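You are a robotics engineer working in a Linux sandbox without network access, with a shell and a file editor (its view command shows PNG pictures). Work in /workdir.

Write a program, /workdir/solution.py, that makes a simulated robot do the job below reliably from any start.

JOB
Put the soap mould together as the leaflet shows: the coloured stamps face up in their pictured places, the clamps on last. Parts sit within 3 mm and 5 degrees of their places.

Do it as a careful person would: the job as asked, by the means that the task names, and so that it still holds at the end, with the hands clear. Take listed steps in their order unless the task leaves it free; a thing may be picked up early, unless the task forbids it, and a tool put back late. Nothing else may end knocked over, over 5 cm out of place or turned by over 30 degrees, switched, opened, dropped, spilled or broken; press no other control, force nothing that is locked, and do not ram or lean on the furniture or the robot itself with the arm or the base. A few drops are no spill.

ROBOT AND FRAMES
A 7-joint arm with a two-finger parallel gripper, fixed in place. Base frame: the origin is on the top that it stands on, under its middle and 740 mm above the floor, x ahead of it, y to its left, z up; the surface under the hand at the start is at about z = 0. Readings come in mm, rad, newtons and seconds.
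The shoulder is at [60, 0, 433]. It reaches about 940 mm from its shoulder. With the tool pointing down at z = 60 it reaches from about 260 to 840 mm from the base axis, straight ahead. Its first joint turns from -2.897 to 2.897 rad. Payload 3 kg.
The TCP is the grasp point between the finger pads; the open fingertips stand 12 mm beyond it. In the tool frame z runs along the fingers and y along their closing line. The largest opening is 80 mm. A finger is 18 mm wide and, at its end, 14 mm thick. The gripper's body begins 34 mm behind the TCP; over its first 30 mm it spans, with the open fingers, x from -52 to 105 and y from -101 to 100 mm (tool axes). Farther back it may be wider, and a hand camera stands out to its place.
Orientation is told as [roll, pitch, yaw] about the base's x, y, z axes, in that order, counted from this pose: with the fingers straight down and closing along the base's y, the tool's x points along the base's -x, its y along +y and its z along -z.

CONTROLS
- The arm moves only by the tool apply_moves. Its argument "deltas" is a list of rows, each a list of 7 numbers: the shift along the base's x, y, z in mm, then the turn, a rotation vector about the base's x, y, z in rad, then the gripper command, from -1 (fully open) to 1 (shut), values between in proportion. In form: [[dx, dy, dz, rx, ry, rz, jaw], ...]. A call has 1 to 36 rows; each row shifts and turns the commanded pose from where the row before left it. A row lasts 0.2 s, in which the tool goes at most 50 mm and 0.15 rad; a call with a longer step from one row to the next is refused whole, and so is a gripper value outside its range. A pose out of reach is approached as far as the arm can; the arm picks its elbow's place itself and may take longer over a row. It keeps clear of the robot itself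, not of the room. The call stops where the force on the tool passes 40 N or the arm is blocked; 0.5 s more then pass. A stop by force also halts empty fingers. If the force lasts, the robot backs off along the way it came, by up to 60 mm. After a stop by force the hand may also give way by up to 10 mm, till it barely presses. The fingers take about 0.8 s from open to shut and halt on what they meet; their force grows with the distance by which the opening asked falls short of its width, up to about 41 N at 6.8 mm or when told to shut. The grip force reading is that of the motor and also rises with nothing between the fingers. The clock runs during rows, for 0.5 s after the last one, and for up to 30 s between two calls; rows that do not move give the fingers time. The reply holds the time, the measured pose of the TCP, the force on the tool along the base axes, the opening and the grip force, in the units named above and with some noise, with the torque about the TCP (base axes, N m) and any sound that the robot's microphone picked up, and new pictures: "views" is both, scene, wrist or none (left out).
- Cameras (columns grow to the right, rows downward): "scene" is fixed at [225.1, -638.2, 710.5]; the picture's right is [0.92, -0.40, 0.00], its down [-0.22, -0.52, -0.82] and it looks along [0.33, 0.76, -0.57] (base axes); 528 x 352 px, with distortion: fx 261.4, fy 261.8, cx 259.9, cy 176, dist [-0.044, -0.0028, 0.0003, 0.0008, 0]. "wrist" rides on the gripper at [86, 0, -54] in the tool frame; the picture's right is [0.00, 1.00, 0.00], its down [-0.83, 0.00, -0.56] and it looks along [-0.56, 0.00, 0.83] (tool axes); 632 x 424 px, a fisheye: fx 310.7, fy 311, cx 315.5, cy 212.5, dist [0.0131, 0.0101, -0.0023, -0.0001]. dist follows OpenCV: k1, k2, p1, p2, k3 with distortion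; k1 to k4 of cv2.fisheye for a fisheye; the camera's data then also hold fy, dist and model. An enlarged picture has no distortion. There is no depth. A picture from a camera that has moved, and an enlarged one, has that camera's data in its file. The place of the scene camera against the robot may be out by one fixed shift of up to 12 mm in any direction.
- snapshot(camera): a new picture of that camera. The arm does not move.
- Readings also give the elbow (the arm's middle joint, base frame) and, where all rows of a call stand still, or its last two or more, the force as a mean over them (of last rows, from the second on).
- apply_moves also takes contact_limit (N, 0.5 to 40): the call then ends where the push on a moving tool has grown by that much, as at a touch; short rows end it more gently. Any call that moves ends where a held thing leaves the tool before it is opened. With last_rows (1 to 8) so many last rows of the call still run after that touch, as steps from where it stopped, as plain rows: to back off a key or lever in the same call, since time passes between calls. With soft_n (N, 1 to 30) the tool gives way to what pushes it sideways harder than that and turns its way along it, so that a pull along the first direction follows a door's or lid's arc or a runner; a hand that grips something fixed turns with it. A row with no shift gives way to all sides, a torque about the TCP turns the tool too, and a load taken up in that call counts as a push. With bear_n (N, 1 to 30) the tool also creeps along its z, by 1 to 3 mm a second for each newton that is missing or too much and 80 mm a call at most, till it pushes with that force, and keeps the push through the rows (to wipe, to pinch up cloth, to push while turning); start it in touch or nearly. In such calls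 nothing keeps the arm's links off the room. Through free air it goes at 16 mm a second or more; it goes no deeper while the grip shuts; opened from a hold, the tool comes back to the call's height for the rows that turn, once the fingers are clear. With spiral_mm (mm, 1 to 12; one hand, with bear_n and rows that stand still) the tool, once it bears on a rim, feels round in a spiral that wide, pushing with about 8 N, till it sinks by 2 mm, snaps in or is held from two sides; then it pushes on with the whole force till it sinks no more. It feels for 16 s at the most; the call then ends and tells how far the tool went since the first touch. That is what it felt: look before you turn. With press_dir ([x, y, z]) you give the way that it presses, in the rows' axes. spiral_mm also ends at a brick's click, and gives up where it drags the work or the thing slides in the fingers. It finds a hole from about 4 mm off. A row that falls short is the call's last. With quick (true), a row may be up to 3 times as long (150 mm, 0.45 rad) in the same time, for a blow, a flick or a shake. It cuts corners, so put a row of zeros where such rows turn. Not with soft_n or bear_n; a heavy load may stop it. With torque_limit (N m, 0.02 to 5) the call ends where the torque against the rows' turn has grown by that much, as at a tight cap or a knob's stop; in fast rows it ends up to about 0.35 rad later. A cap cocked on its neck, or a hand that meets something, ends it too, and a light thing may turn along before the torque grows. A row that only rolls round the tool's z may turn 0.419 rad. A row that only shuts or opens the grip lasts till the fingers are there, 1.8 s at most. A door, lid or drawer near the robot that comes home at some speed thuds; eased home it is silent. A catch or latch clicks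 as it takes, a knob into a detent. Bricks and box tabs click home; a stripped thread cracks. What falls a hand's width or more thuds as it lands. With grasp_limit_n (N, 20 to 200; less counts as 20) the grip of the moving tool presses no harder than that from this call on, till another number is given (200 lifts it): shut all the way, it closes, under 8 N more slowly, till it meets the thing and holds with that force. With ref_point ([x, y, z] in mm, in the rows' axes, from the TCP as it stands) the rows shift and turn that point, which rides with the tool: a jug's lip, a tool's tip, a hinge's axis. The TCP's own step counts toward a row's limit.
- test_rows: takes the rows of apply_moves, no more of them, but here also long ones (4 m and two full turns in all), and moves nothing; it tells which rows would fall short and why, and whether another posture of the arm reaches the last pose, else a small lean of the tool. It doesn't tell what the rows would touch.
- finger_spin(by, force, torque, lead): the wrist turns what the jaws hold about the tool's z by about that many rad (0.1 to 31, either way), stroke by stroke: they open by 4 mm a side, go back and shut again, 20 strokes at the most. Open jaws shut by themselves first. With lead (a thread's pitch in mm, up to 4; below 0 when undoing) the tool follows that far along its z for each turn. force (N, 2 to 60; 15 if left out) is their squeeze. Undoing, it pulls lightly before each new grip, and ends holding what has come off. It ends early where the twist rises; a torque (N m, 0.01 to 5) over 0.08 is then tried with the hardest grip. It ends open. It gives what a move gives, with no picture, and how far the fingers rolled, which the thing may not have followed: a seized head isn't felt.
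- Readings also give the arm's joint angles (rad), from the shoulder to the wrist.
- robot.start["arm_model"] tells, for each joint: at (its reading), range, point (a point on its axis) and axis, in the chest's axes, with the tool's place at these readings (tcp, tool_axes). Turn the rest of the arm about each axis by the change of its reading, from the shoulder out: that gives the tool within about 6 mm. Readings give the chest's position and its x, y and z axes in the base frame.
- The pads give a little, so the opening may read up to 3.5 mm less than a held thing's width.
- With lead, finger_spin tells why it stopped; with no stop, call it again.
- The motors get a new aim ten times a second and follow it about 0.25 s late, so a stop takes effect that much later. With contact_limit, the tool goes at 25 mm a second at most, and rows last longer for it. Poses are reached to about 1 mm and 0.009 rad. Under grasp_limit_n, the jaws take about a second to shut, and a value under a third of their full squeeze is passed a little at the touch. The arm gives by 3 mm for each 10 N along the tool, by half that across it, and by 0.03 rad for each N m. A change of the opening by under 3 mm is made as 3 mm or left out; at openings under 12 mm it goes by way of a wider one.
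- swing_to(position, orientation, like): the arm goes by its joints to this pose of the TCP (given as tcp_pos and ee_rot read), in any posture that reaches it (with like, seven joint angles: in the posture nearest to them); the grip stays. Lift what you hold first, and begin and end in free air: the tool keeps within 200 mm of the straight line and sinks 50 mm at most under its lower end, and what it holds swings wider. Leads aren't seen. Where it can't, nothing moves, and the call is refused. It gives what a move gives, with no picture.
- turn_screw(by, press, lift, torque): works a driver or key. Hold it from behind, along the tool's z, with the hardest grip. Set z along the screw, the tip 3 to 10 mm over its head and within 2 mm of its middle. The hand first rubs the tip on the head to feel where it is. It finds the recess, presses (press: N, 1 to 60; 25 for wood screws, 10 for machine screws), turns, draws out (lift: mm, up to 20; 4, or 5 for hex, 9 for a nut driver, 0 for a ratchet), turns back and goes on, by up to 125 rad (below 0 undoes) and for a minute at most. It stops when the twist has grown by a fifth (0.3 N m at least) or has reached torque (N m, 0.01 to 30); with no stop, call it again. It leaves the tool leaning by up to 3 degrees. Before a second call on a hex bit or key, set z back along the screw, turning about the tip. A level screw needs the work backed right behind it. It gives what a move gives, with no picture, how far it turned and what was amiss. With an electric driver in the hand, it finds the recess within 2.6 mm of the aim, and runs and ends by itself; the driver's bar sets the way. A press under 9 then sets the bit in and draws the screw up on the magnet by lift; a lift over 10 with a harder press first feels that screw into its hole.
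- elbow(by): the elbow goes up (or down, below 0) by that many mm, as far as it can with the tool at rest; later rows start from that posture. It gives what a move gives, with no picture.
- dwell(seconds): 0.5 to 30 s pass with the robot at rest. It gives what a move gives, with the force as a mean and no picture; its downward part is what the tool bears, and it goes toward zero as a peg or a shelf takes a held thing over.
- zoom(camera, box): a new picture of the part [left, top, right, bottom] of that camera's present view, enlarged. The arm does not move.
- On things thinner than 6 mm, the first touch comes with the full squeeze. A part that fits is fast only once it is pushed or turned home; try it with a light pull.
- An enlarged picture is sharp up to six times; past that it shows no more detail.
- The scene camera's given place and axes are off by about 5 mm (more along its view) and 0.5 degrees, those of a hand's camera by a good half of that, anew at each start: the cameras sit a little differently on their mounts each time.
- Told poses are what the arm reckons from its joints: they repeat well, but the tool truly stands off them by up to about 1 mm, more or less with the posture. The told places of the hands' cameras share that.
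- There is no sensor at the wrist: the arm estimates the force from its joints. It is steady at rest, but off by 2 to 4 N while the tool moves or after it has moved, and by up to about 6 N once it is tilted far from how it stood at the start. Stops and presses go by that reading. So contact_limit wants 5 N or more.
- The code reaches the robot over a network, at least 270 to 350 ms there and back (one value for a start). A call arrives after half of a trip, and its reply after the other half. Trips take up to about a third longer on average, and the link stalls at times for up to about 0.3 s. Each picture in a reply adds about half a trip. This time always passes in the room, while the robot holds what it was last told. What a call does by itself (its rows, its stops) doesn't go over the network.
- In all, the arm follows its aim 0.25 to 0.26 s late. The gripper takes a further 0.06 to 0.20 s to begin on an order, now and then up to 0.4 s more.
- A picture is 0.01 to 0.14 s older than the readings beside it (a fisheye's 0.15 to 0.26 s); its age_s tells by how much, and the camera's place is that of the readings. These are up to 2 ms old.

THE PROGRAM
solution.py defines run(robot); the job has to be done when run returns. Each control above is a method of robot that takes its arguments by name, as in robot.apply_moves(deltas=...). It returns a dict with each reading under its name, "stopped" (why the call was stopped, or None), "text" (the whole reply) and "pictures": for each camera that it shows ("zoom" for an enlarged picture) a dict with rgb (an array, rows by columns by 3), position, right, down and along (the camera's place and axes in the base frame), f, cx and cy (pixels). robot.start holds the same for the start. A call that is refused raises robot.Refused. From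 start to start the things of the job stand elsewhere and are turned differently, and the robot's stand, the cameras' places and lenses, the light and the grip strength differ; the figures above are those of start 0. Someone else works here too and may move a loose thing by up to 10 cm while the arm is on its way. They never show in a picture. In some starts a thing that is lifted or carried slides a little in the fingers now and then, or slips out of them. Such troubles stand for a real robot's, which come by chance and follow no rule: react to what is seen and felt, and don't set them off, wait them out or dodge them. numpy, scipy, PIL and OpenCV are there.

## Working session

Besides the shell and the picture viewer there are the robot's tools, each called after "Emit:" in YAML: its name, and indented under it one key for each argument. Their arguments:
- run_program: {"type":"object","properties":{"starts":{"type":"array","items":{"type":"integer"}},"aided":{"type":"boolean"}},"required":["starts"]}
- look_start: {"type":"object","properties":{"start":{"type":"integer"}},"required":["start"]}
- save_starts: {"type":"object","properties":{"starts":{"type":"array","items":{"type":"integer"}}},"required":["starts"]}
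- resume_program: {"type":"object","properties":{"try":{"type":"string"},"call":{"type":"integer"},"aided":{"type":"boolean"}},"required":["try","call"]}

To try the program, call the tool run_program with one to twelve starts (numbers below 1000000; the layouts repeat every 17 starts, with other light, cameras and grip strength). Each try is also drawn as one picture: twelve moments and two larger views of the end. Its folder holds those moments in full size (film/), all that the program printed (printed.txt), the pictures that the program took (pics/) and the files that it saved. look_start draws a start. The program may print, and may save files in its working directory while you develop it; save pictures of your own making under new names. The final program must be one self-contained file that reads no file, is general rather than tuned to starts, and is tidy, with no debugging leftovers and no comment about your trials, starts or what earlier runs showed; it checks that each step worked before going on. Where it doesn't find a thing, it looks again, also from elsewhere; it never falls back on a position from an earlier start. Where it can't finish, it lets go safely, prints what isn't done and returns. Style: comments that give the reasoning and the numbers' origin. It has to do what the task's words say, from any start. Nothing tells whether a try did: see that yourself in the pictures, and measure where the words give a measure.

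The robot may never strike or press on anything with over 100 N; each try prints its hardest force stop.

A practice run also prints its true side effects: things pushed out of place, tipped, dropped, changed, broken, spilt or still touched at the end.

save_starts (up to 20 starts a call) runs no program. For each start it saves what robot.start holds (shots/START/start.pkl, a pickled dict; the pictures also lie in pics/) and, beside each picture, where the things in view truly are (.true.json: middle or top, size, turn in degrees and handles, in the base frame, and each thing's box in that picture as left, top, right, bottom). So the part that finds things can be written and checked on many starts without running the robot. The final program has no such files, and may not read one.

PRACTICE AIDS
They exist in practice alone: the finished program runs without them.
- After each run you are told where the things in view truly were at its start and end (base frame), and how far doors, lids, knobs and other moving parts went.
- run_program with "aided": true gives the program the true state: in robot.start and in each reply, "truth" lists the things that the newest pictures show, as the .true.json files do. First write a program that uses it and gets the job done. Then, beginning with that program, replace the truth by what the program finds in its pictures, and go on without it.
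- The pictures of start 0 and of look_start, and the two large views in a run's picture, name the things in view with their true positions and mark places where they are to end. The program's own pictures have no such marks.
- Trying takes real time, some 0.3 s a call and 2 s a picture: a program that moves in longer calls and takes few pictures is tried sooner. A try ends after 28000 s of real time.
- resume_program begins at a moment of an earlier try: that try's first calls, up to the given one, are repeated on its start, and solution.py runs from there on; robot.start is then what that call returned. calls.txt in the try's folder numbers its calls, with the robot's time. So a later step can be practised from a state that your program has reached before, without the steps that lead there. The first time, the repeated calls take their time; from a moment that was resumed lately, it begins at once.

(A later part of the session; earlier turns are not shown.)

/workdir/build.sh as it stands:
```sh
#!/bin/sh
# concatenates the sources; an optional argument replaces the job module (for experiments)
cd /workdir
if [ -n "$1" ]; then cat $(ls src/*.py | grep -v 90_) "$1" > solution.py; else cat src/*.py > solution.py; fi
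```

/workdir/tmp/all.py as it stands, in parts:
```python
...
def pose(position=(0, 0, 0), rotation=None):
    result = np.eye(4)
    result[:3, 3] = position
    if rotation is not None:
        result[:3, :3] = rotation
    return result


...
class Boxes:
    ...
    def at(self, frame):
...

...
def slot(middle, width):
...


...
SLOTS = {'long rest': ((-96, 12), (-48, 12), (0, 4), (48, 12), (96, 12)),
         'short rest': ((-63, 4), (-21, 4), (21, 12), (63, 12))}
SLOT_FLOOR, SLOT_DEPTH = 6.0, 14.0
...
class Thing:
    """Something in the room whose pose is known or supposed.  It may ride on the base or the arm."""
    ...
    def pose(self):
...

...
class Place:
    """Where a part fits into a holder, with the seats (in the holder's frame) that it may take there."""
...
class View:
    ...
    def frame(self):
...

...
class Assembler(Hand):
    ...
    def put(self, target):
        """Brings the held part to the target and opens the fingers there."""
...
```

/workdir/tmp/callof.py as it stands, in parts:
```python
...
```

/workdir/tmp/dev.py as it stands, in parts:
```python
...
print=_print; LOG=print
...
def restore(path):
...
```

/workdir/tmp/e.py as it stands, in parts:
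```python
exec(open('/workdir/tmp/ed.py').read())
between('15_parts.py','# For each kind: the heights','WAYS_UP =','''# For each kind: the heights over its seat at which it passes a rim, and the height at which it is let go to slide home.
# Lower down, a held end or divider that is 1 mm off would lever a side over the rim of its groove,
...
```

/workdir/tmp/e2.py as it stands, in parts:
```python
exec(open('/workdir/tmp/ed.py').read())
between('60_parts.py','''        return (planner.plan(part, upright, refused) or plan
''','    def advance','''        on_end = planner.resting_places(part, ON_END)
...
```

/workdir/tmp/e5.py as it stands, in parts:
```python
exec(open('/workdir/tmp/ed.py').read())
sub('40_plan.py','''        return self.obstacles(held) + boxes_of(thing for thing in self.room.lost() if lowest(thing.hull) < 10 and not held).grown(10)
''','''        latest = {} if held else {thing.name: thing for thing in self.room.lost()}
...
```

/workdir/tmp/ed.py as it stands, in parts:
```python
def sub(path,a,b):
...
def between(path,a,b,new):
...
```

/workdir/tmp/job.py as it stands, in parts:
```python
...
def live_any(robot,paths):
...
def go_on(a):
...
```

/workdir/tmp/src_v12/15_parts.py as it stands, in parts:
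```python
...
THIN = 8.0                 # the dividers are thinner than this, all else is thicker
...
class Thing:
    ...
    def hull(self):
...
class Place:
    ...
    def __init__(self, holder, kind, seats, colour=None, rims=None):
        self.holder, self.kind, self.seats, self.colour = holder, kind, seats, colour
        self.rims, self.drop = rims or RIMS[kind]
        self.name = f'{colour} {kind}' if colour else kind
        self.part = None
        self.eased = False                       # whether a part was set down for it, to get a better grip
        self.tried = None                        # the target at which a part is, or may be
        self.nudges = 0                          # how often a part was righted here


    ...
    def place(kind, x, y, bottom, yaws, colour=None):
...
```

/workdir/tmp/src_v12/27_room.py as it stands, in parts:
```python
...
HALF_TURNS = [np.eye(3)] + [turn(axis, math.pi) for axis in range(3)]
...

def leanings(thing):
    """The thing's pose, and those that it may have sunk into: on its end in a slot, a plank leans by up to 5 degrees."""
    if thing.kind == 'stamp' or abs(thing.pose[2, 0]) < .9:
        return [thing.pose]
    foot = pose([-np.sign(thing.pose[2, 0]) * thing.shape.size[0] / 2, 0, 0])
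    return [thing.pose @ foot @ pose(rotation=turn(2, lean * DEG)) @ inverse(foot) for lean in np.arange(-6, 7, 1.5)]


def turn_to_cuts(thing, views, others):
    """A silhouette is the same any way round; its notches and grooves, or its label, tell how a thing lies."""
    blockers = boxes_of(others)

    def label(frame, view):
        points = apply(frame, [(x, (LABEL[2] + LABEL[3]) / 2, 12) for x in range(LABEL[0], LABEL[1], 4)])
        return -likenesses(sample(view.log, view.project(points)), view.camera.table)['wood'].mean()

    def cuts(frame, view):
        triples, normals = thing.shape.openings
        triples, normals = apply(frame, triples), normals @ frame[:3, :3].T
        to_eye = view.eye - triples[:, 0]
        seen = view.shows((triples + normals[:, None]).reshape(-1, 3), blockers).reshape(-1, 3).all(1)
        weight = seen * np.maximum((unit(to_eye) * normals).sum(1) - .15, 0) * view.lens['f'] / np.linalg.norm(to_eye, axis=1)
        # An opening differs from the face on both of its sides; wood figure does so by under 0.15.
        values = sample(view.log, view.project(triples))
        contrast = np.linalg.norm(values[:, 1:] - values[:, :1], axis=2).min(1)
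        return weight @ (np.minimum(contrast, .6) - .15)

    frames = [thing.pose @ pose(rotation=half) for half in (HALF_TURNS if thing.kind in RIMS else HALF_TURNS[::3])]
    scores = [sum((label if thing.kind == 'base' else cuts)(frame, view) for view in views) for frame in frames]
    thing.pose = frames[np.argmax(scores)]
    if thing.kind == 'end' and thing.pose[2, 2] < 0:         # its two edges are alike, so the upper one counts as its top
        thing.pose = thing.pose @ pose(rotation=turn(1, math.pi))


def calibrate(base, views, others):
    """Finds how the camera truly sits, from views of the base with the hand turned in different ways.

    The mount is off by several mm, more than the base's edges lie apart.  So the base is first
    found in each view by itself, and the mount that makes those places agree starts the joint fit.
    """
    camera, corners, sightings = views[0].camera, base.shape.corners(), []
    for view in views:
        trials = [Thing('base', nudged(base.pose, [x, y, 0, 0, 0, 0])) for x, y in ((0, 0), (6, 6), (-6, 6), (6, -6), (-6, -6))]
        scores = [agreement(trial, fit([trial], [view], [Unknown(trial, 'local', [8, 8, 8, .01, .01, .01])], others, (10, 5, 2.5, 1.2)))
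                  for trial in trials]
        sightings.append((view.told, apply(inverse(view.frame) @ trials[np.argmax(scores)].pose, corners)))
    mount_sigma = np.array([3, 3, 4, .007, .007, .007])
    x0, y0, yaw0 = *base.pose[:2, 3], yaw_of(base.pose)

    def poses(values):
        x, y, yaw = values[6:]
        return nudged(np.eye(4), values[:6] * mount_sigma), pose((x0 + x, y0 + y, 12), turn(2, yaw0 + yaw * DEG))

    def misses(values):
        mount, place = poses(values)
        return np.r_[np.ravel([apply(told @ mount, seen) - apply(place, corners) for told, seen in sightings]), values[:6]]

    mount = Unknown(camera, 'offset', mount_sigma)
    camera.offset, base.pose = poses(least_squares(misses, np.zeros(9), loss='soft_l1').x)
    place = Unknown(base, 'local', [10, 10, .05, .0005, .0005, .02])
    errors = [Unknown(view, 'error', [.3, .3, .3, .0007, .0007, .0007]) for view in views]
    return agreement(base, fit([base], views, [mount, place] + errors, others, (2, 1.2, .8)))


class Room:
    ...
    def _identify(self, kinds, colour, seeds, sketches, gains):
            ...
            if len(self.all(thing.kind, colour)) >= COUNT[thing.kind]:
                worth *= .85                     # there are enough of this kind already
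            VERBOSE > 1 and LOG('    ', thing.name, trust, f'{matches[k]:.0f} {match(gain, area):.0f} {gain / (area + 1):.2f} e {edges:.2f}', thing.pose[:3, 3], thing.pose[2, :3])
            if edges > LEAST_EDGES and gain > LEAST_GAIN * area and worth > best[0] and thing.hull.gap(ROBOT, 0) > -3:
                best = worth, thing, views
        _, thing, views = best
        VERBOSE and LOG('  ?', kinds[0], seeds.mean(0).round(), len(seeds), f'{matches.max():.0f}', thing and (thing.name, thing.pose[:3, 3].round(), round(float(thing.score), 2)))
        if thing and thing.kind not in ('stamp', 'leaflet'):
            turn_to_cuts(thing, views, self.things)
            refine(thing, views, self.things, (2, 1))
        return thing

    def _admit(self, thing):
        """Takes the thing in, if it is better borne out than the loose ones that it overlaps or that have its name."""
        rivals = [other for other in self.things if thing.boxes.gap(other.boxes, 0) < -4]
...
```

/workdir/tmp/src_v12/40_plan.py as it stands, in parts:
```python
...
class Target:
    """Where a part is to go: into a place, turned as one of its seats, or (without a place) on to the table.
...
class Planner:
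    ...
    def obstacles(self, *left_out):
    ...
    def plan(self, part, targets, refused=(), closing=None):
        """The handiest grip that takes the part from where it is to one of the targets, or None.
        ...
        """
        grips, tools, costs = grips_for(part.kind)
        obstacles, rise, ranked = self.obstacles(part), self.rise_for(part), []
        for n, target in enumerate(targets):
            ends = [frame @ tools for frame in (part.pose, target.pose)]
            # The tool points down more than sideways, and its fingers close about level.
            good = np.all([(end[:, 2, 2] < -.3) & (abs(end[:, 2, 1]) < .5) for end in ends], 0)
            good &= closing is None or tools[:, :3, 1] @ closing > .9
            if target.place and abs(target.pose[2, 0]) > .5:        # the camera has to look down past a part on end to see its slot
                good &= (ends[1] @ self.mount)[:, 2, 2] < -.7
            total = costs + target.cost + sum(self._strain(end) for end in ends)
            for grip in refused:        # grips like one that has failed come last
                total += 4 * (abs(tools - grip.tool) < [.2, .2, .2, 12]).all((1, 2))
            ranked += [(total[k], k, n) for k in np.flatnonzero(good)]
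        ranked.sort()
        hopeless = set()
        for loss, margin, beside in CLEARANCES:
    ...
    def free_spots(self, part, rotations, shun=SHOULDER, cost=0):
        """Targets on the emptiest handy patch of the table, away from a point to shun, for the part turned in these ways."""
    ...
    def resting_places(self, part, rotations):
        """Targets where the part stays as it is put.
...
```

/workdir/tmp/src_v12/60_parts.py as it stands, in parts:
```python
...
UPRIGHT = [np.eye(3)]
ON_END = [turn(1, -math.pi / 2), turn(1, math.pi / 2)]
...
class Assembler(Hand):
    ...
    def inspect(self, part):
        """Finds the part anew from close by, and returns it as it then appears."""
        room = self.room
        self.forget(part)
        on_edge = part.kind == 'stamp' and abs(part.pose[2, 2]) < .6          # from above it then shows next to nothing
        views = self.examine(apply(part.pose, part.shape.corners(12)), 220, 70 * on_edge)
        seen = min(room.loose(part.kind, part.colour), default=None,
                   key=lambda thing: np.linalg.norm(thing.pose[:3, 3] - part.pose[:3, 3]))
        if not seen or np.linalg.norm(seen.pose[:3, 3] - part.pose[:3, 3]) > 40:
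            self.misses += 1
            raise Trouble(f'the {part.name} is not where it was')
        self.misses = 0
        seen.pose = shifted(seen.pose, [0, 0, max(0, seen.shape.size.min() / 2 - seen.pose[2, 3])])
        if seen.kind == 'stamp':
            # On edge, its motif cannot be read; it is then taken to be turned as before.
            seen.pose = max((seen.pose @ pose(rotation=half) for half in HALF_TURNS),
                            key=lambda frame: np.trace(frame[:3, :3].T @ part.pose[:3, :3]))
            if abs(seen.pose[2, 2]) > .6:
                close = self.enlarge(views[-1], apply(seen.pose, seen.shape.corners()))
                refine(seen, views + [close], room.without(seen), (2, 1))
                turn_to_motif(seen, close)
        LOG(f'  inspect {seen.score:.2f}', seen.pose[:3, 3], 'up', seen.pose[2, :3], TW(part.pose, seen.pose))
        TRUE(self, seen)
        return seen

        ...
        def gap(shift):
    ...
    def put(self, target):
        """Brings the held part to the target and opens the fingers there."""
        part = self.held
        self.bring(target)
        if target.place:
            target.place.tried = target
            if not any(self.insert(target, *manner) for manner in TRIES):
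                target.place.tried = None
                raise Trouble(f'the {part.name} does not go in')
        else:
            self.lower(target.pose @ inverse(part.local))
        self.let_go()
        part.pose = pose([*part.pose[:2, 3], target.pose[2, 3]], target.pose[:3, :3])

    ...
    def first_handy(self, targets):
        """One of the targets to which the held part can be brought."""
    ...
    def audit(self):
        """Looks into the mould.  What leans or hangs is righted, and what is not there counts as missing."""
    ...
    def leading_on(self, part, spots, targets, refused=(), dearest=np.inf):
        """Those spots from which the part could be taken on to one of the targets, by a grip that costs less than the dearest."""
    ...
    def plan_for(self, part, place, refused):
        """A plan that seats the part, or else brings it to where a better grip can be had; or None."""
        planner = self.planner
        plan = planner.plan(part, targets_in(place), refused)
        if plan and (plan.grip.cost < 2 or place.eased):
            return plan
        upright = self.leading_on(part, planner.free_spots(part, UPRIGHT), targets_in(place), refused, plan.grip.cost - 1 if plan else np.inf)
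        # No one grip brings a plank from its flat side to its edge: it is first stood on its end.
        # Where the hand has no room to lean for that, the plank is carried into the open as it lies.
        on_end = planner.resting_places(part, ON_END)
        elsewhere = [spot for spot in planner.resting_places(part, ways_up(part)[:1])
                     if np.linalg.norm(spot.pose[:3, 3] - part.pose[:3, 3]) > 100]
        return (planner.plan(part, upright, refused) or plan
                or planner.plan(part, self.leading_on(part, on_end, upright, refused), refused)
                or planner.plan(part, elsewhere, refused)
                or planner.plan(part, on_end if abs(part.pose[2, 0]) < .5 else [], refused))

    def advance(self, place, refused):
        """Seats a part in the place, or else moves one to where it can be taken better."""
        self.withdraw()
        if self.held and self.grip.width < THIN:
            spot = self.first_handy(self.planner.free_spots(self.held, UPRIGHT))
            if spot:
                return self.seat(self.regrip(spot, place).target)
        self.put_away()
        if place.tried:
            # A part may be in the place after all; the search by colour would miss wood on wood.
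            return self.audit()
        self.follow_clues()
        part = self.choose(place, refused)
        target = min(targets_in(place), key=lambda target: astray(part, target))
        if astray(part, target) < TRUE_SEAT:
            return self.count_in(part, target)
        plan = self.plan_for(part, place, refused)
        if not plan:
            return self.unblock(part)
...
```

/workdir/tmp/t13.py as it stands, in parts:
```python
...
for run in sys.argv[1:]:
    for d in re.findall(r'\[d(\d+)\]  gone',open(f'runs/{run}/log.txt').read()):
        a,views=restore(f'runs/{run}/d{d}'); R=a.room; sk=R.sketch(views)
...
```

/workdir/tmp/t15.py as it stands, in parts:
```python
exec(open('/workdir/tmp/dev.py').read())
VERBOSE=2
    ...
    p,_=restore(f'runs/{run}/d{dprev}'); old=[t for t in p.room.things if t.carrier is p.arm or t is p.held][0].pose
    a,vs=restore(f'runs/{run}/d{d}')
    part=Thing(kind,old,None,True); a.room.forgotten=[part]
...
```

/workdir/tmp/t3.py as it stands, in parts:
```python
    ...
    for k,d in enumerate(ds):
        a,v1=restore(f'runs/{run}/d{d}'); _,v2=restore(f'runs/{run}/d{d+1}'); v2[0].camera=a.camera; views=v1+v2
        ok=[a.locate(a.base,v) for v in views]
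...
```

View /workdir/tmp/a.png

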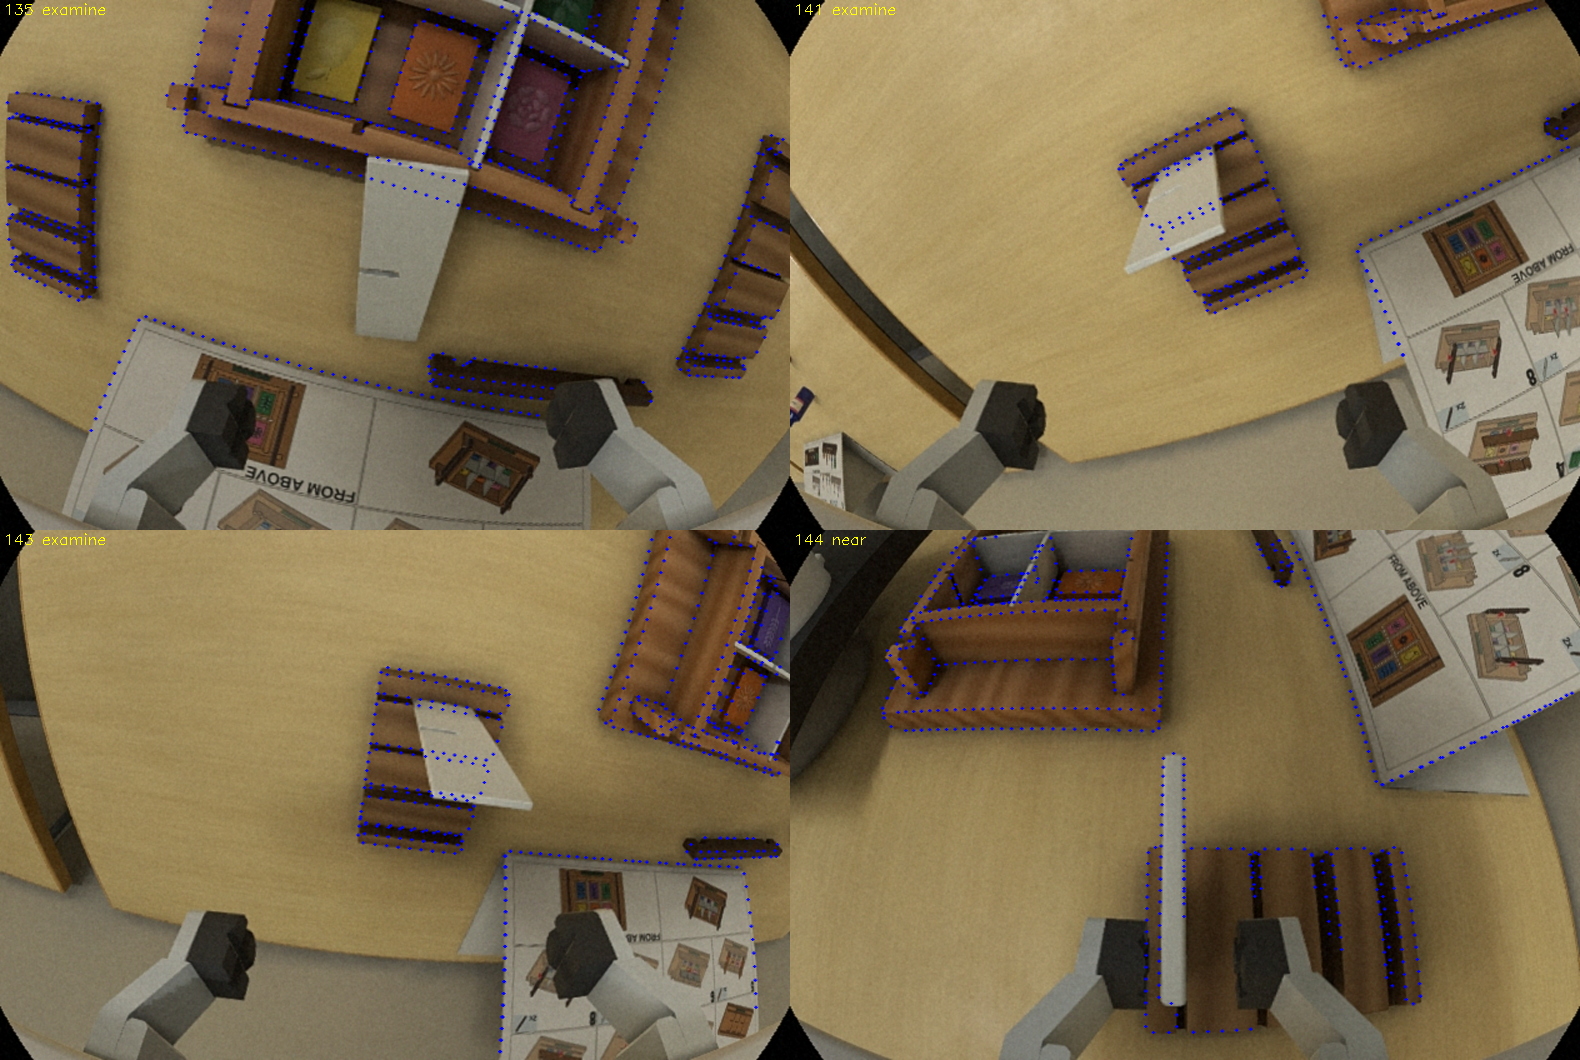

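```bash
cd /workdir && cat > tmp/t16.py <<'EOF'
src=open('/workdir/tmp/dev.py').read()
exec(src)
import inspect as _i
code=open('/workdir/src/27_room.py').read()
fn=code[code.index('def turn_to_cuts'):code.index('def calibrate')].replace("    thing.pose = frames[np.argmax(scores)]\n","    thing.pose = frames[np.argmax(scores)]; SC.append((thing.kind,thing.pose[2,:3],np.array(scores)))\n")
SC=[]; exec(fn)
import re
for run in sys.argv[1:]:
    log=open(f'runs/{run}/log.txt').read()
    for m in re.finditer(r'\[d(\d+)\]  inspect ([\d.]+) \[([^\]]*)\][^\n]*\n *(true-est[^\n]*)?',log):
        d=int(m.group(1)); p=np.array(m.group(3).split(),float)
        a,vs=restore(f'runs/{run}/d{d}')
        try: b,_=restore(f'runs/{run}/d{d+1}')
        except Exception: continue
        t=min(b.room.things,key=lambda t:np.linalg.norm(t.pose[:3,3]-p))
        if t.kind=='stamp' or np.linalg.norm(t.pose[:3,3]-p)>3: continue
        t=Thing(t.kind,t.pose,None,True); old=t.pose
        turn_to_cuts(t,vs,a.room.things)
        print(run[-4:],d,t.kind,old[2,:3].round(1),SC[-1][2].round(2),(m.group(4) or '')[-20:])
EOF
python3 tmp/t16.py 055_start1030 055_start1033 055_start1029 053_start1031 057_start1029 2>&1 | cut -c1-150
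```

```text
1030 43 side [0. 0. 1.] [ 5.53 -1.05  2.89  1.59] -0.4] tilt 0 est 0.2
1030 49 side [-0.  0.  1.] [ 5.81 -0.94  3.54  1.33] -0. ] tilt 0 est 0.1
1030 62 end [ 0. -0.  1.] [ 1.06 -0.29  1.06 -0.29] -0. ] tilt 0 est 0.1
1030 65 end [-0. -0.  1.] [ 1.22 -0.31  1.22 -0.31] -0.3] tilt 0 est 0.2
1030 72 end [ 0.  1. -0.] [1.67 0.   1.67 0.  ] .2] tilt 90 est 90.0
1030 75 end [0. 1. 0.] [ 1.47 -0.01  1.47 -0.01] . ] tilt 90 est 89.9
1030 78 end [0. 1. 0.] [ 1.32 -0.01  1.32 -0.01] .4] tilt 90 est 89.8
1030 81 end [-0.  1.  0.] [ 1.51 -0.01  1.51 -0.01] .2] tilt 90 est 90.0
1030 84 end [-0.  1.  0.] [ 1.52 -0.01  1.52 -0.01] .1] tilt 90 est 90.0
1030 87 end [0. 1. 0.] [ 1.51 -0.01  1.51 -0.01] .5] tilt 90 est 89.6
1030 91 end [-0.  1. -0.] [2.05 0.   2.05 0.  ] .4] tilt 90 est 89.9
1030 94 end [1. 0. 0.] [ 0.5  -0.03  0.5  -0.03] .2] tilt 90 est 90.0
1030 97 end [-0.  0.  1.] [ 0.92 -0.27  0.92 -0.27] .6] tilt 180 est 0.4
1030 105 long divider [-0.  0.  1.] [1.94 0.02 0.02 1.94] -0.6] tilt 0 est 0.1
1030 109 long divider [0.3 0.9 0.4] [ 3.08 -0.52 -0.52  3.08] .6] tilt 69 est 69.4
1030 115 long divider [-1. -0. -0.] [-0.02 -0.25 -0.25 -0.02] .3] tilt 90 est 90.0
1030 124 short divider [ 0. -0.  1.] [ 0.02 -0.32 -0.32  0.02]  0.7] tilt 0 est 0.6
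1030 132 short divider [-0.  0.  1.] [ 0.02 -0.29 -0.29  0.02]  0.7] tilt 0 est 0.3
1030 135 short divider [ 0.5  0.9 -0. ] [ 1.34 -0.37 -0.37  1.34] .5] tilt 90 est 89.7
1030 143 short divider [ 1.  -0.1  0. ] [-0.06 -0.08 -0.08 -0.06] .2] tilt 90 est 90.0
1033 50 side [ 0. -0.  1.] [ 3.44 -0.68  1.65  1.11]  0.7] tilt 0 est 0.1
1033 53 side [ 0. -0.  1.] [ 5.18 -1.01  3.07  1.1 ] -0.2] tilt 0 est 1.2
1033 59 side [0. 0. 1.] [ 4.34 -0.66  2.41  1.27] -1.1] tilt 0 est 0.2
1033 62 side [ 0. -0.  1.] [ 4.37 -0.66  2.41  1.29]  0.3] tilt 0 est 0.0
1033 66 side [-0.  0.  1.] [ 3.33 -1.06  1.64  0.63] -0.4] tilt 0 est 0.5
1033 73 end [0. 0. 1.] [ 0.59 -0.37  0.59 -0.37] -0.1] tilt 0 est 0.1
1033 80 end [ 0. -0.  1.] [ 1.06 -0.28  1.06 -0.28] -0.4] tilt 0 est 0.1
1033 83 end [ 0. -0.  1.] [ 1.03 -0.29  1.03 -0.29] -0.4] tilt 0 est 0.1
1033 86 end [-0.  0.  1.] [ 0.6  -0.36  0.6  -0.36] -1.4] tilt 0 est 0.5
1033 94 long divider [ 0. -0.  1.] [ 1.41 -0.03 -0.03  1.41] -1. ] tilt 0 est 0.1
1033 97 long divider [ 0. -0.  1.] [ 1.25 -0.03 -0.03  1.25] -0.2] tilt 0 est 0.1
1033 106 short divider [ 0. -0.  1.] [-0.01 -0.34 -0.34 -0.01] -1.5] tilt 0 est 0.2
1033 114 short divider [-0.  0.  1.] [ 0.07 -0.34 -0.34  0.07] -0.9] tilt 0 est 0.1
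1033 123 clamp [0. 0. 1.] [ 0.02 -0.97 -0.97  0.02]  0.6] tilt 0 est 0.3
1033 130 clamp [0. 0. 1.] [ 0.47 -1.08 -1.08  0.47]  0.4] tilt 0 est 0.3
1033 134 clamp [-0. -1.  0.] [ 2.2  -0.98 -0.98  2.2 ] .7] tilt 90 est 90.0
1033 137 clamp [ 0.  1. -0.] [ 2.43 -0.79 -0.79  2.43] .2] tilt 90 est 87.8
1033 140 clamp [-0.  1.  0.] [ 2.42 -0.91 -0.91  2.42] .4] tilt 90 est 87.5
1033 143 clamp [-0.   1.   0.1] [ 2.58 -0.92 -0.92  2.58] .1] tilt 90 est 86.8
1033 146 clamp [-0.  1. -0.] [ 2.17 -0.89 -0.89  2.17] .4] tilt 90 est 90.0
1033 149 clamp [-0.  1.  0.] [ 2.63 -0.95 -0.95  2.63] .2] tilt 90 est 87.4
1033 152 clamp [-0.   1.   0.1] [ 2.51 -0.96 -0.96  2.51] .3] tilt 90 est 86.8
1033 155 clamp [-0.   1.   0.1] [ 2.58 -0.95 -0.95  2.58] . ] tilt 90 est 86.9
1033 158 clamp [-0.  1.  0.] [ 2.56 -0.96 -0.96  2.56] .5] tilt 90 est 87.3
1033 161 clamp [-0.  1.  0.] [ 2.58 -0.96 -0.96  2.58] .3] tilt 90 est 87.4
1033 164 clamp [-0.   1.   0.1] [ 2.46 -0.94 -0.94  2.46] .1] tilt 90 est 86.2
1033 167 clamp [-0.   1.   0.1] [ 2.55 -0.99 -0.99  2.55] .8] tilt 90 est 86.9
1033 170 clamp [-0.   1.   0.1] [ 2.76 -0.95 -0.95  2.76] .1] tilt 90 est 87.0
1033 173 clamp [-0.  1.  0.] [ 2.49 -0.93 -0.93  2.49] . ] tilt 90 est 88.1
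1029 18 end [0. 0. 1.] [ 1.02 -0.28  1.02 -0.28]  0.2] tilt 0 est 0.2
1029 55 side [ 0. -0.  1.] [ 5.3  -1.03  3.17  1.1 ]  0.1] tilt 0 est 0.9
1029 58 side [0. 0. 1.] [ 4.66 -1.02  2.43  1.21] -0.4] tilt 0 est 0.5
1029 74 side [-0.  1.  0.] [ 7.71 -0.79  4.37  2.55] .3] tilt 90 est 90.0
1029 78 side [0. 1. 0.] [ 7.14 -0.8   3.38  2.96] .3] tilt 90 est 89.8
1031 51 side [ 0. -0.  1.] [ 5.53 -1.01  3.52  1.  ] -0.2] tilt 0 est 0.5
1031 57 side [0. 0. 1.] [ 4.85 -1.18  2.76  0.91]  0.2] tilt 0 est 0.2
1031 64 end [-0. -0.  1.] [ 0.7  -0.36  0.7  -0.36] -0.5] tilt 0 est 0.6
1031 71 end [-0.  0.  1.] [ 1.03 -0.31  1.03 -0.31] -0. ] tilt 0 est 0.3
1031 74 end [-0.  0.  1.] [ 1.04 -0.3   1.04 -0.3 ] -0.1] tilt 0 est 0.2
1031 82 long divider [0. 0. 1.] [ 2.05 -0.03 -0.03  2.05] -0.4] tilt 0 est 0.2
1031 85 long divider [0. 0. 1.] [ 2.12 -0.05 -0.05  2.12] -0.2] tilt 0 est 0.2
1031 94 short divider [-0.  0.  1.] [ 0.   -0.24 -0.24  0.  ] -0.5] tilt 0 est 0.4
1031 97 short divider [-0.  0.  1.] [ 0.   -0.31 -0.31  0.  ] -0.6] tilt 0 est 0.4
1031 105 short divider [0.  0.1 1. ] [ 0.   -0.29 -0.29  0.  ]  2.1] tilt 5 est 4.6
1031 114 clamp [-0.  0.  1.] [ 0.08 -1.04 -1.04  0.08] -0.3] tilt 0 est 0.1
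1031 121 clamp [-0. -0.  1.] [ 0.29 -1.13 -1.13  0.29] -0.3] tilt 0 est 0.3
1031 124 clamp [ 0. -0. -1.] [ 2.77 -0.14 -0.14  2.77] .5] tilt 180 est 1.0
1031 128 clamp [0. 0. 1.] [ 0.35 -1.12 -1.12  0.35] -0.2] tilt 0 est 0.3
1029 3 side [-0.  1.  0.] [ 7.83 -0.74  4.32  2.76] .2] tilt 90 est 90.0
1029 10 side [-1.   0.1  0. ] [ 0.27 -0.39  0.23 -0.35] .8] tilt 90 est 89.9
1029 13 side [-0.  0.  1.] [ 6.22 -0.93  3.52  1.78] -0. ] tilt 0 est 1.1
1029 20 end [ 0. -0.  1.] [ 0.69 -0.38  0.69 -0.38] -0.5] tilt 0 est 0.3
1029 27 end [ 0. -0.  1.] [ 0.87 -0.32  0.87 -0.32] -0.3] tilt 0 est 0.2
1029 35 long divider [-0. -0.  1.] [ 2.28 -0.05 -0.05  2.28] -0.5] tilt 0 est 0.3
1029 43 short divider [0. 0. 1.] [ 0.   -0.27 -0.27  0.  ]  0.4] tilt 0 est 0.1
1029 51 short divider [ 0. -0.  1.] [ 0.  -0.3 -0.3  0. ] -0.2] tilt 0 est 0.1
1029 60 clamp [-0. -0.  1.] [ 0.12 -0.78 -0.78  0.12] -0.7] tilt 0 est 0.6
1029 67 clamp [-0. -0.  1.] [ 0.52 -1.02 -1.02  0.52] -0.1] tilt 0 est 0.4
```

```bash
cd /workdir && cat > tmp/e6.py <<'EOF'
exec(open('/workdir/tmp/ed.py').read())
sub('27_room.py','''def turn_to_cuts(''','''def turn_like(thing, other):
    """Of the half turns that leave the thing's outline as it is, takes the one that is nearest to the other's pose."""
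    thing.pose = max((thing.pose @ pose(rotation=half) for half in HALF_TURNS),
                     key=lambda frame: np.trace(frame[:3, :3].T @ other.pose[:3, :3]))


def turn_to_cuts(''')
sub('27_room.py','''            turn_to_cuts(thing, views, self.things)
''','''            turn_to_cuts(thing, views, self.things)
            # The notches of a plank on its end hardly show from above, but it stands turned as it was put there.
            for old in self.forgotten:
                if old.kind == thing.kind and on_end(old.pose) and on_end(thing.pose) and old.hull.gap(thing.hull) < 10:
                    turn_like(thing, old)
''')
sub('27_room.py','''def leanings(thing):''','''def on_end(frame):
    return abs(frame[2, 0]) > .9


def leanings(thing):''')
sub('27_room.py',"or abs(thing.pose[2, 0]) < .9:","or not on_end(thing.pose):")
sub('40_plan.py',"if target.place and abs(target.pose[2, 0]) > .5:        #","if target.place and on_end(target.pose):        #")
sub('60_parts.py','''            # On edge, its motif cannot be read; it is then taken to be turned as before.
            seen.pose = max((seen.pose @ pose(rotation=half) for half in HALF_TURNS),
                            key=lambda frame: np.trace(frame[:3, :3].T @ part.pose[:3, :3]))
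''','''            turn_like(seen, part)                # on edge, its motif cannot be read
''')
sub('60_parts.py','on_end = planner.resting_places(part, ON_END)','stood = planner.resting_places(part, ON_END)')
sub('60_parts.py','self.leading_on(part, on_end, upright, refused)','self.leading_on(part, stood, upright, refused)')
sub('60_parts.py','planner.plan(part, on_end if abs(part.pose[2, 0]) < .5 else [], refused))','planner.plan(part, [] if on_end(part.pose) else stood, refused))')
sub('60_parts.py','''                target.place.tried = None
                raise''','''                target.place.tried = None
                target.place.balks += 1
                raise''')
sub('15_parts.py','''        self.nudges = 0                          # how often a part was righted here
''','''        self.nudges = self.balks = 0             # how often a part was righted here, and how often one did not go in
''')
sub('60_parts.py','''        if self.held and self.grip.width < THIN:
''','''        # After two balks the part may be upside down, or the mould askew, so both are looked at afresh.
        afresh = place.balks > 1 and self.held and self.first_handy(self.planner.resting_places(self.held, UPRIGHT))
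        if self.held and self.grip.width < THIN and not afresh:
''')
sub('60_parts.py','''        if place.tried:
            # A part may be in the place after all; the search by colour would miss wood on wood.
            return self.audit()
''','''        # After a try, a part may be in the place after all; the search by colour would miss wood on wood.
        if place.tried or afresh:
            place.balks = 0
            return self.audit()
''')
EOF
python3 tmp/e6.py; awk '/d7[0-9]\]/{f=1} /d95\]/{f=0} f' runs/055_start1030/log.txt | grep -v "true-est\|width" | cut -c1-150 | head -60
```

```text
[d70]  held 0.85 [ 0.5  0.1  0.4 -0.   0.5 -0. ]
[m48]  try (0.8, 0, 0) above 7.6/10.0 beside 0.4 [ 0.1  0.2  6.8 -0.   0.5  0.1] None [-0.3, -1.0, 0.4]
[d71][m49]  sight end 0.87 0.3 
end t=754
[d72]  inspect 0.74 [450.8   5.1   6. ] up [ 0.  1. -0.] [-0.3  0.3 -0.1  0.1  0.1 -0. ]
  plan 4.6 aside [22.1 10.4  0. ] lean 20 bite 10
[d73]  near 0.83 [-0.  -0.1 -0.1  0.  -0.2 -0.2]
[d74]  held 0.81 [ 0.3  0.6  0.5 -0.1  0.1  0.2]
[d75]  inspect 0.74 [ 292.2 -402.5    6.5] up [0. 1. 0.] [ 0.1  0.5  0.1 -0.1 -0.2  0.2]
  plan 3.0 aside [1.  9.4 0. ] lean 10 bite 10
[d76]  near 0.79 [ 0.1 -0.2 -0.   0.1 -0.2 -0.3]
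[d77]  held 0.87 [ 0.1  0.1  0.8 -0.2  0.2  0.2]
[d78]  inspect 0.78 [ 292.5 -402.1    6.4] up [0. 1. 0.] [-0.5  0.4 -0.4 -0.2  0.   0.1]
  plan 3.0 aside [1.  9.4 0. ] lean 10 bite 10
[d79]  near 0.81 [ 0.1 -0.2 -0.1  0.2 -0.1 -0.2]
[d80]  held 0.87 [-0.  -0.   0.2 -0.2  0.3  0.2]
[d81]  inspect 0.69 [ 291.9 -402.5    6. ] up [-0.  1.  0.] [ -0.3   0.    0.2  -0.4 179.9   0. ]
  plan 3.0 aside [-1.   9.4  0. ] lean 10 bite 10
[d82]  near 0.79 [-0.3  0.2  0.1 -0.  -0.   0.4]
[d83]  held 0.86 [ 0.2  0.1 -0.9  0.   0.2 -0.1]
[d84]  inspect 0.76 [ 292.  -402.9    6.5] up [-0.  1.  0.] [ -0.1   0.5   0.2  -0.3 179.8   0. ]
  plan 3.0 aside [-1.   9.4  0. ] lean 10 bite 10
[d85]  near 0.81 [-0.2 -0.2  0.   0.  -0.2  0.2]
[d86]  held 0.85 [ 0.1  0.8 -0.2  0.  -0.4 -0.1]
[d87]  inspect 0.77 [ 291.8 -402.7    6.6] up [0. 1. 0.] [-0.   0.6  0.3 -0.4  0.3  0. ]
  plan 17.9 aside [ 3.  10.9  0. ] lean 30 bite 10
[d88]  near 0.85 [ 0.1 -0.4  0.   0.3  0.1 -0.1]
[d89]  held 0.71 [ 0.1 -0.4  0.9 -0.1  0.1  0. ]
  held again 0.71 [ 0.1 -0.4  0.9 -0.1  0.1  0. ]
[d90]!! end: the end is not where it was
[d91]  inspect 0.68 [ 289.7 -362.5    6. ] up [-0.  1. -0.] [ 0.2 -0.6  0.1  0.2 -0.3  0.1]
  plan 17.9 aside [ 3.  10.9  0. ] lean 30 bite 10
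[d92]  near 0.81 [-0.1  0.2  0.   0.   0.2 -0. ]
  refused 7 [-1.3  0.2  0.2  2.6  1.1  0.6 -2.5] [-1.8  0.3  0.2  2.4  1.   1.2  0.4] [ 286.5 -362.7  174.2] [ 193.4 -398.4  212.6]
[d93]  held 0.75 [-0.2 -0.3  0.7 -0.1 -0.4 -0. ]
[d94]  inspect 0.57 [ 203.  -395.2   79.3] up [1. 0. 0.] [ 0.3 -0.2 -0.6 -0.5  0.  -0. ]
  plan 10.3 aside [87.9  0.   3. ] lean 30 bite 6
```

```bash
cd /workdir && cat > tmp/e7.py <<'EOF'
exec(open('/workdir/tmp/ed.py').read())
between('40_plan.py','    def resting_places','    def vantage','''    def resting_places(self, part, rotations):
        """Targets where the part stays as it is put.

        A divider on its edge does so only in a slot.  A plank on its end topples from 3 or 4 degrees, so it is safer in one.
        """
        size, up = part.shape.size, abs(rotations[0][2])
        thin, tall = size[1] < THIN and up[1] < .5, up @ size > 100
        seats = [(rest, pose((0, y, SLOT_FLOOR - 10 + up @ size / 2), half @ rotation))
                 for rest in self.room.things for y, thickness in SLOTS.get(rest.kind, ()) if thickness == size[1] and (thin or tall)
                 for rotation in rotations for half in HALF_TURNS[::3]]
        targets = [Target(seat, Place(rest, part.kind, [seat], rims=((SLOT_DEPTH,), .5))) for rest, seat in seats
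                   if part.shape.hull.at(rest.pose @ seat).gap(self.obstacles(part, rest), 9) > 8]
        return targets + ([] if thin else self.free_spots(part, rotations, cost=tall * size[0] / 25))

''')
EOF
python3 tmp/e7.py; python3 - <<'EOF'
import re
log=open('/workdir/runs/055_start1030/log.txt').read()
print([l[:100] for l in log.split('\n') if 'INJECT' in l])
EOF
for d in 72 135 141; do python3 tmp/callof.py 055_start1030 $d; done; ls runs | grep -E "start(122|139|156|173)$"; grep -n "^end" -A3 runs/044_start156/log.txt | cut -c1-120
```

```text
['  INJECT end [471.9  18.8 143.7]', '  INJECT long divider [353.3 125.7 160.5]', '  INJECT short divider [357.1  90.4 158. ]']
72 examine ['355']
135 examine ['712']
141 examine ['740']
036_start122
039_start122
040_start122
041_start122
042_start139
044_start156
045_start173
046_start173
175:end t=886
176-[d77]  inspect 0.75 [ 15.8 508.5  23.2] up [0. 0. 1.] [ 0.7 -2.2 -0.2  0.7 -1.3  0.1]
177-  plan 1.2 seat [ 1.   0.  16.4] lean 9 bite 20
178-[d78]  near 0.69 [-0.1  0.   0.2 -0.5  0.7 -0.1]
--
189:end t=946
190-[d84]  inspect 0.73 [ 548.2 -124.8    6.3] up [-0.  1.  0.] [-0.4  0.1  1.   0.2 -0.2 -0.1]
191-  plan 7.0 aside [ 7.  10.9  0. ] lean 30 bite 10
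192-[d85]  near 0.81 [ 0.1  0.4 -0.4  0.2  0.   0.2]
```

```bash
cd /workdir && python3 tmp/callof.py 044_start156 84; { cat tmp/live.py; cat <<'EOF'
def run(robot):
    a=live_any(robot,['055_start1030/d72','055_start1030/d135','044_start156/d84'])
    go_on(a)
EOF
} > tmp/job.py && ./build.sh tmp/job.py; cp -r src tmp/src_v13
```

```text
84 examine ['459']
```

Emit:
resume_program:
  try: "055_start1030"
  call: 712
  aided: true

```text
start 1030: the program ran to its end; ended at 2111 s after 139 calls; force stops 0; side effects: none; picture: runs/060_start1030/film.png
truly, at the start (base frame, mm): pink soap stamp middle [320.0, -188.0, 6.0], turned -108.0 degrees; orange soap stamp middle [198.0, -108.0, 6.0], turned -82.0 degrees; yellow soap stamp middle [500.0, -347.0, 6.0], turned 164.0 degrees; green soap stamp middle [110.0, -261.0, 6.0], turned -54.0 degrees; purple soap stamp middle [440.0, 223.0, 6.0], turned 76.0 degrees; blue soap stamp middle [213.0, -222.0, 6.0], turned -86.0 degrees; dark mould clamp middle [123.0, 445.0, 14.0], turned -87.0 degrees; dark mould clamp middle [509.0, 267.0, 14.0], turned 95.0 degrees; long divider middle [353.0, 441.0, 29.0], turned -84.0 degrees; mould side middle [401.0, 446.0, 33.0], turned -84.0 degrees; mould side middle [448.0, 452.0, 33.0], turned 96.0 degrees; short divider middle [406.0, -182.0, 29.0], turned -90.0 degrees; short divider middle [448.0, -182.0, 29.0], turned -90.0 degrees; mould end middle [314.0, -399.0, 23.0], turned 143.0 degrees; mould end middle [472.0, 18.0, 23.0], turned -62.0 degrees; slotted rest middle [353.0, 441.0, 10.0], turned -84.0 degrees
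truly, at the end (base frame, mm): pink soap stamp middle [326.0, 156.0, 26.0], turned -90.0 degrees; orange soap stamp middle [326.0, 99.0, 26.0], turned -90.0 degrees; yellow soap stamp middle [326.0, 44.0, 26.0], turned -90.0 degrees; green soap stamp middle [250.0, 156.0, 26.0], turned -90.0 degrees; purple soap stamp middle [250.0, 100.0, 26.0], turned -90.0 degrees; blue soap stamp middle [250.0, 44.0, 26.0], turned -90.0 degrees; dark mould clamp middle [123.0, 445.0, 14.0], turned -87.0 degrees; dark mould clamp middle [509.0, 267.0, 14.0], turned 95.0 degrees; long divider middle [340.0, 106.0, 57.0], turned -124.0 degrees; mould side middle [208.0, 99.0, 43.0], turned -90.0 degrees; mould side middle [372.0, 99.0, 44.0], turned 90.0 degrees; short divider middle [291.0, 130.0, 71.0], turned -179.0 degrees; short divider middle [347.0, 104.0, 65.0], turned -179.0 degrees; mould end middle [288.0, 188.0, 47.0], turned 180.0 degrees; mould end middle [287.0, 12.0, 47.0], turned 180.0 degrees; soap mould base middle [285.0, 100.0, 12.0], turned -90.0 degrees
looking the mould over: the side is not under the hand
side: the base is not where it was
side: the base is not where it was
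side: the base is not where it was
side: the base is not where it was
side: the base is not where it was
side: the base is not where it was
side: the base is not where it was
side: the base is not where it was
side: the base is not where it was
side: the base is not where it was
side: the base is not where it was
side: the base is not where it was
side: the base is not where it was
side: the base is not where it was
side: the base is not where it was
side: the base is not where it was
done False ['side', 'long divider', 'short divider', 'short divider', 'clamp', 'clamp']
```

Emit:
resume_program:
  try: "044_start156"
  call: 459
  aided: true

```text
start 156: the program ran to its end; ended at 1610 s after 270 calls; force stops 0; side effects: none; picture: runs/061_start156/film.png
truly, at the start (base frame, mm): pink soap stamp middle [257.0, -184.0, 6.0], turned -4.0 degrees; orange soap stamp middle [175.0, 43.0, 6.0], turned 176.0 degrees; yellow soap stamp middle [177.0, -99.0, 6.0], turned 85.0 degrees; green soap stamp middle [371.0, -175.0, 6.0], turned -42.0 degrees; purple soap stamp middle [581.0, 15.0, 6.0], turned 99.0 degrees; blue soap stamp middle [270.0, -64.0, 6.0], turned -78.0 degrees; dark mould clamp middle [-6.0, 369.0, 14.0], turned -1.0 degrees; dark mould clamp middle [248.0, 567.0, 20.0], turned -90.0 degrees; long divider middle [296.0, 567.0, 29.0], turned -90.0 degrees; mould side middle [344.0, 566.0, 33.0], turned -90.0 degrees; mould side middle [392.0, 566.0, 33.0], turned 90.0 degrees; short divider middle [350.0, -35.0, 29.0], turned -90.0 degrees; short divider middle [392.0, -35.0, 29.0], turned -90.0 degrees; mould end middle [454.0, 236.0, 23.0], turned -69.0 degrees; mould end middle [549.0, -125.0, 6.0], turned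 -2.0 degrees; soap mould base middle [235.0, 250.0, 12.0], turned -90.0 degrees
truly, at the end (base frame, mm): pink soap stamp middle [314.0, 305.0, 26.0], turned 90.0 degrees; orange soap stamp middle [313.0, 249.0, 26.0], turned 89.0 degrees; yellow soap stamp middle [312.0, 193.0, 26.0], turned -91.0 degrees; green soap stamp middle [237.0, 306.0, 26.0], turned -90.0 degrees; purple soap stamp middle [237.0, 249.0, 26.0], turned -90.0 degrees; blue soap stamp middle [236.0, 193.0, 26.0], turned -90.0 degrees; dark mould clamp middle [276.0, 359.0, 62.0], turned 0.0 degrees; dark mould clamp middle [274.0, 140.0, 62.0], turned 0.0 degrees; long divider middle [274.0, 249.0, 47.0], turned -91.0 degrees; mould side middle [195.0, 250.0, 43.0], turned -91.0 degrees; mould side middle [355.0, 249.0, 43.0], turned 89.0 degrees; short divider middle [274.0, 221.0, 47.0], turned -1.0 degrees; short divider middle [275.0, 277.0, 47.0], turned -1.0 degrees; mould end middle [276.0, 337.0, 47.0], turned 179.0 degrees; mould end middle [274.0, 161.0, 47.0], turned 179.0 degrees; soap mould base middle [271.0, 249.0, 12.0], turned -91.0 degrees
end: the end slipped out
done True []
```

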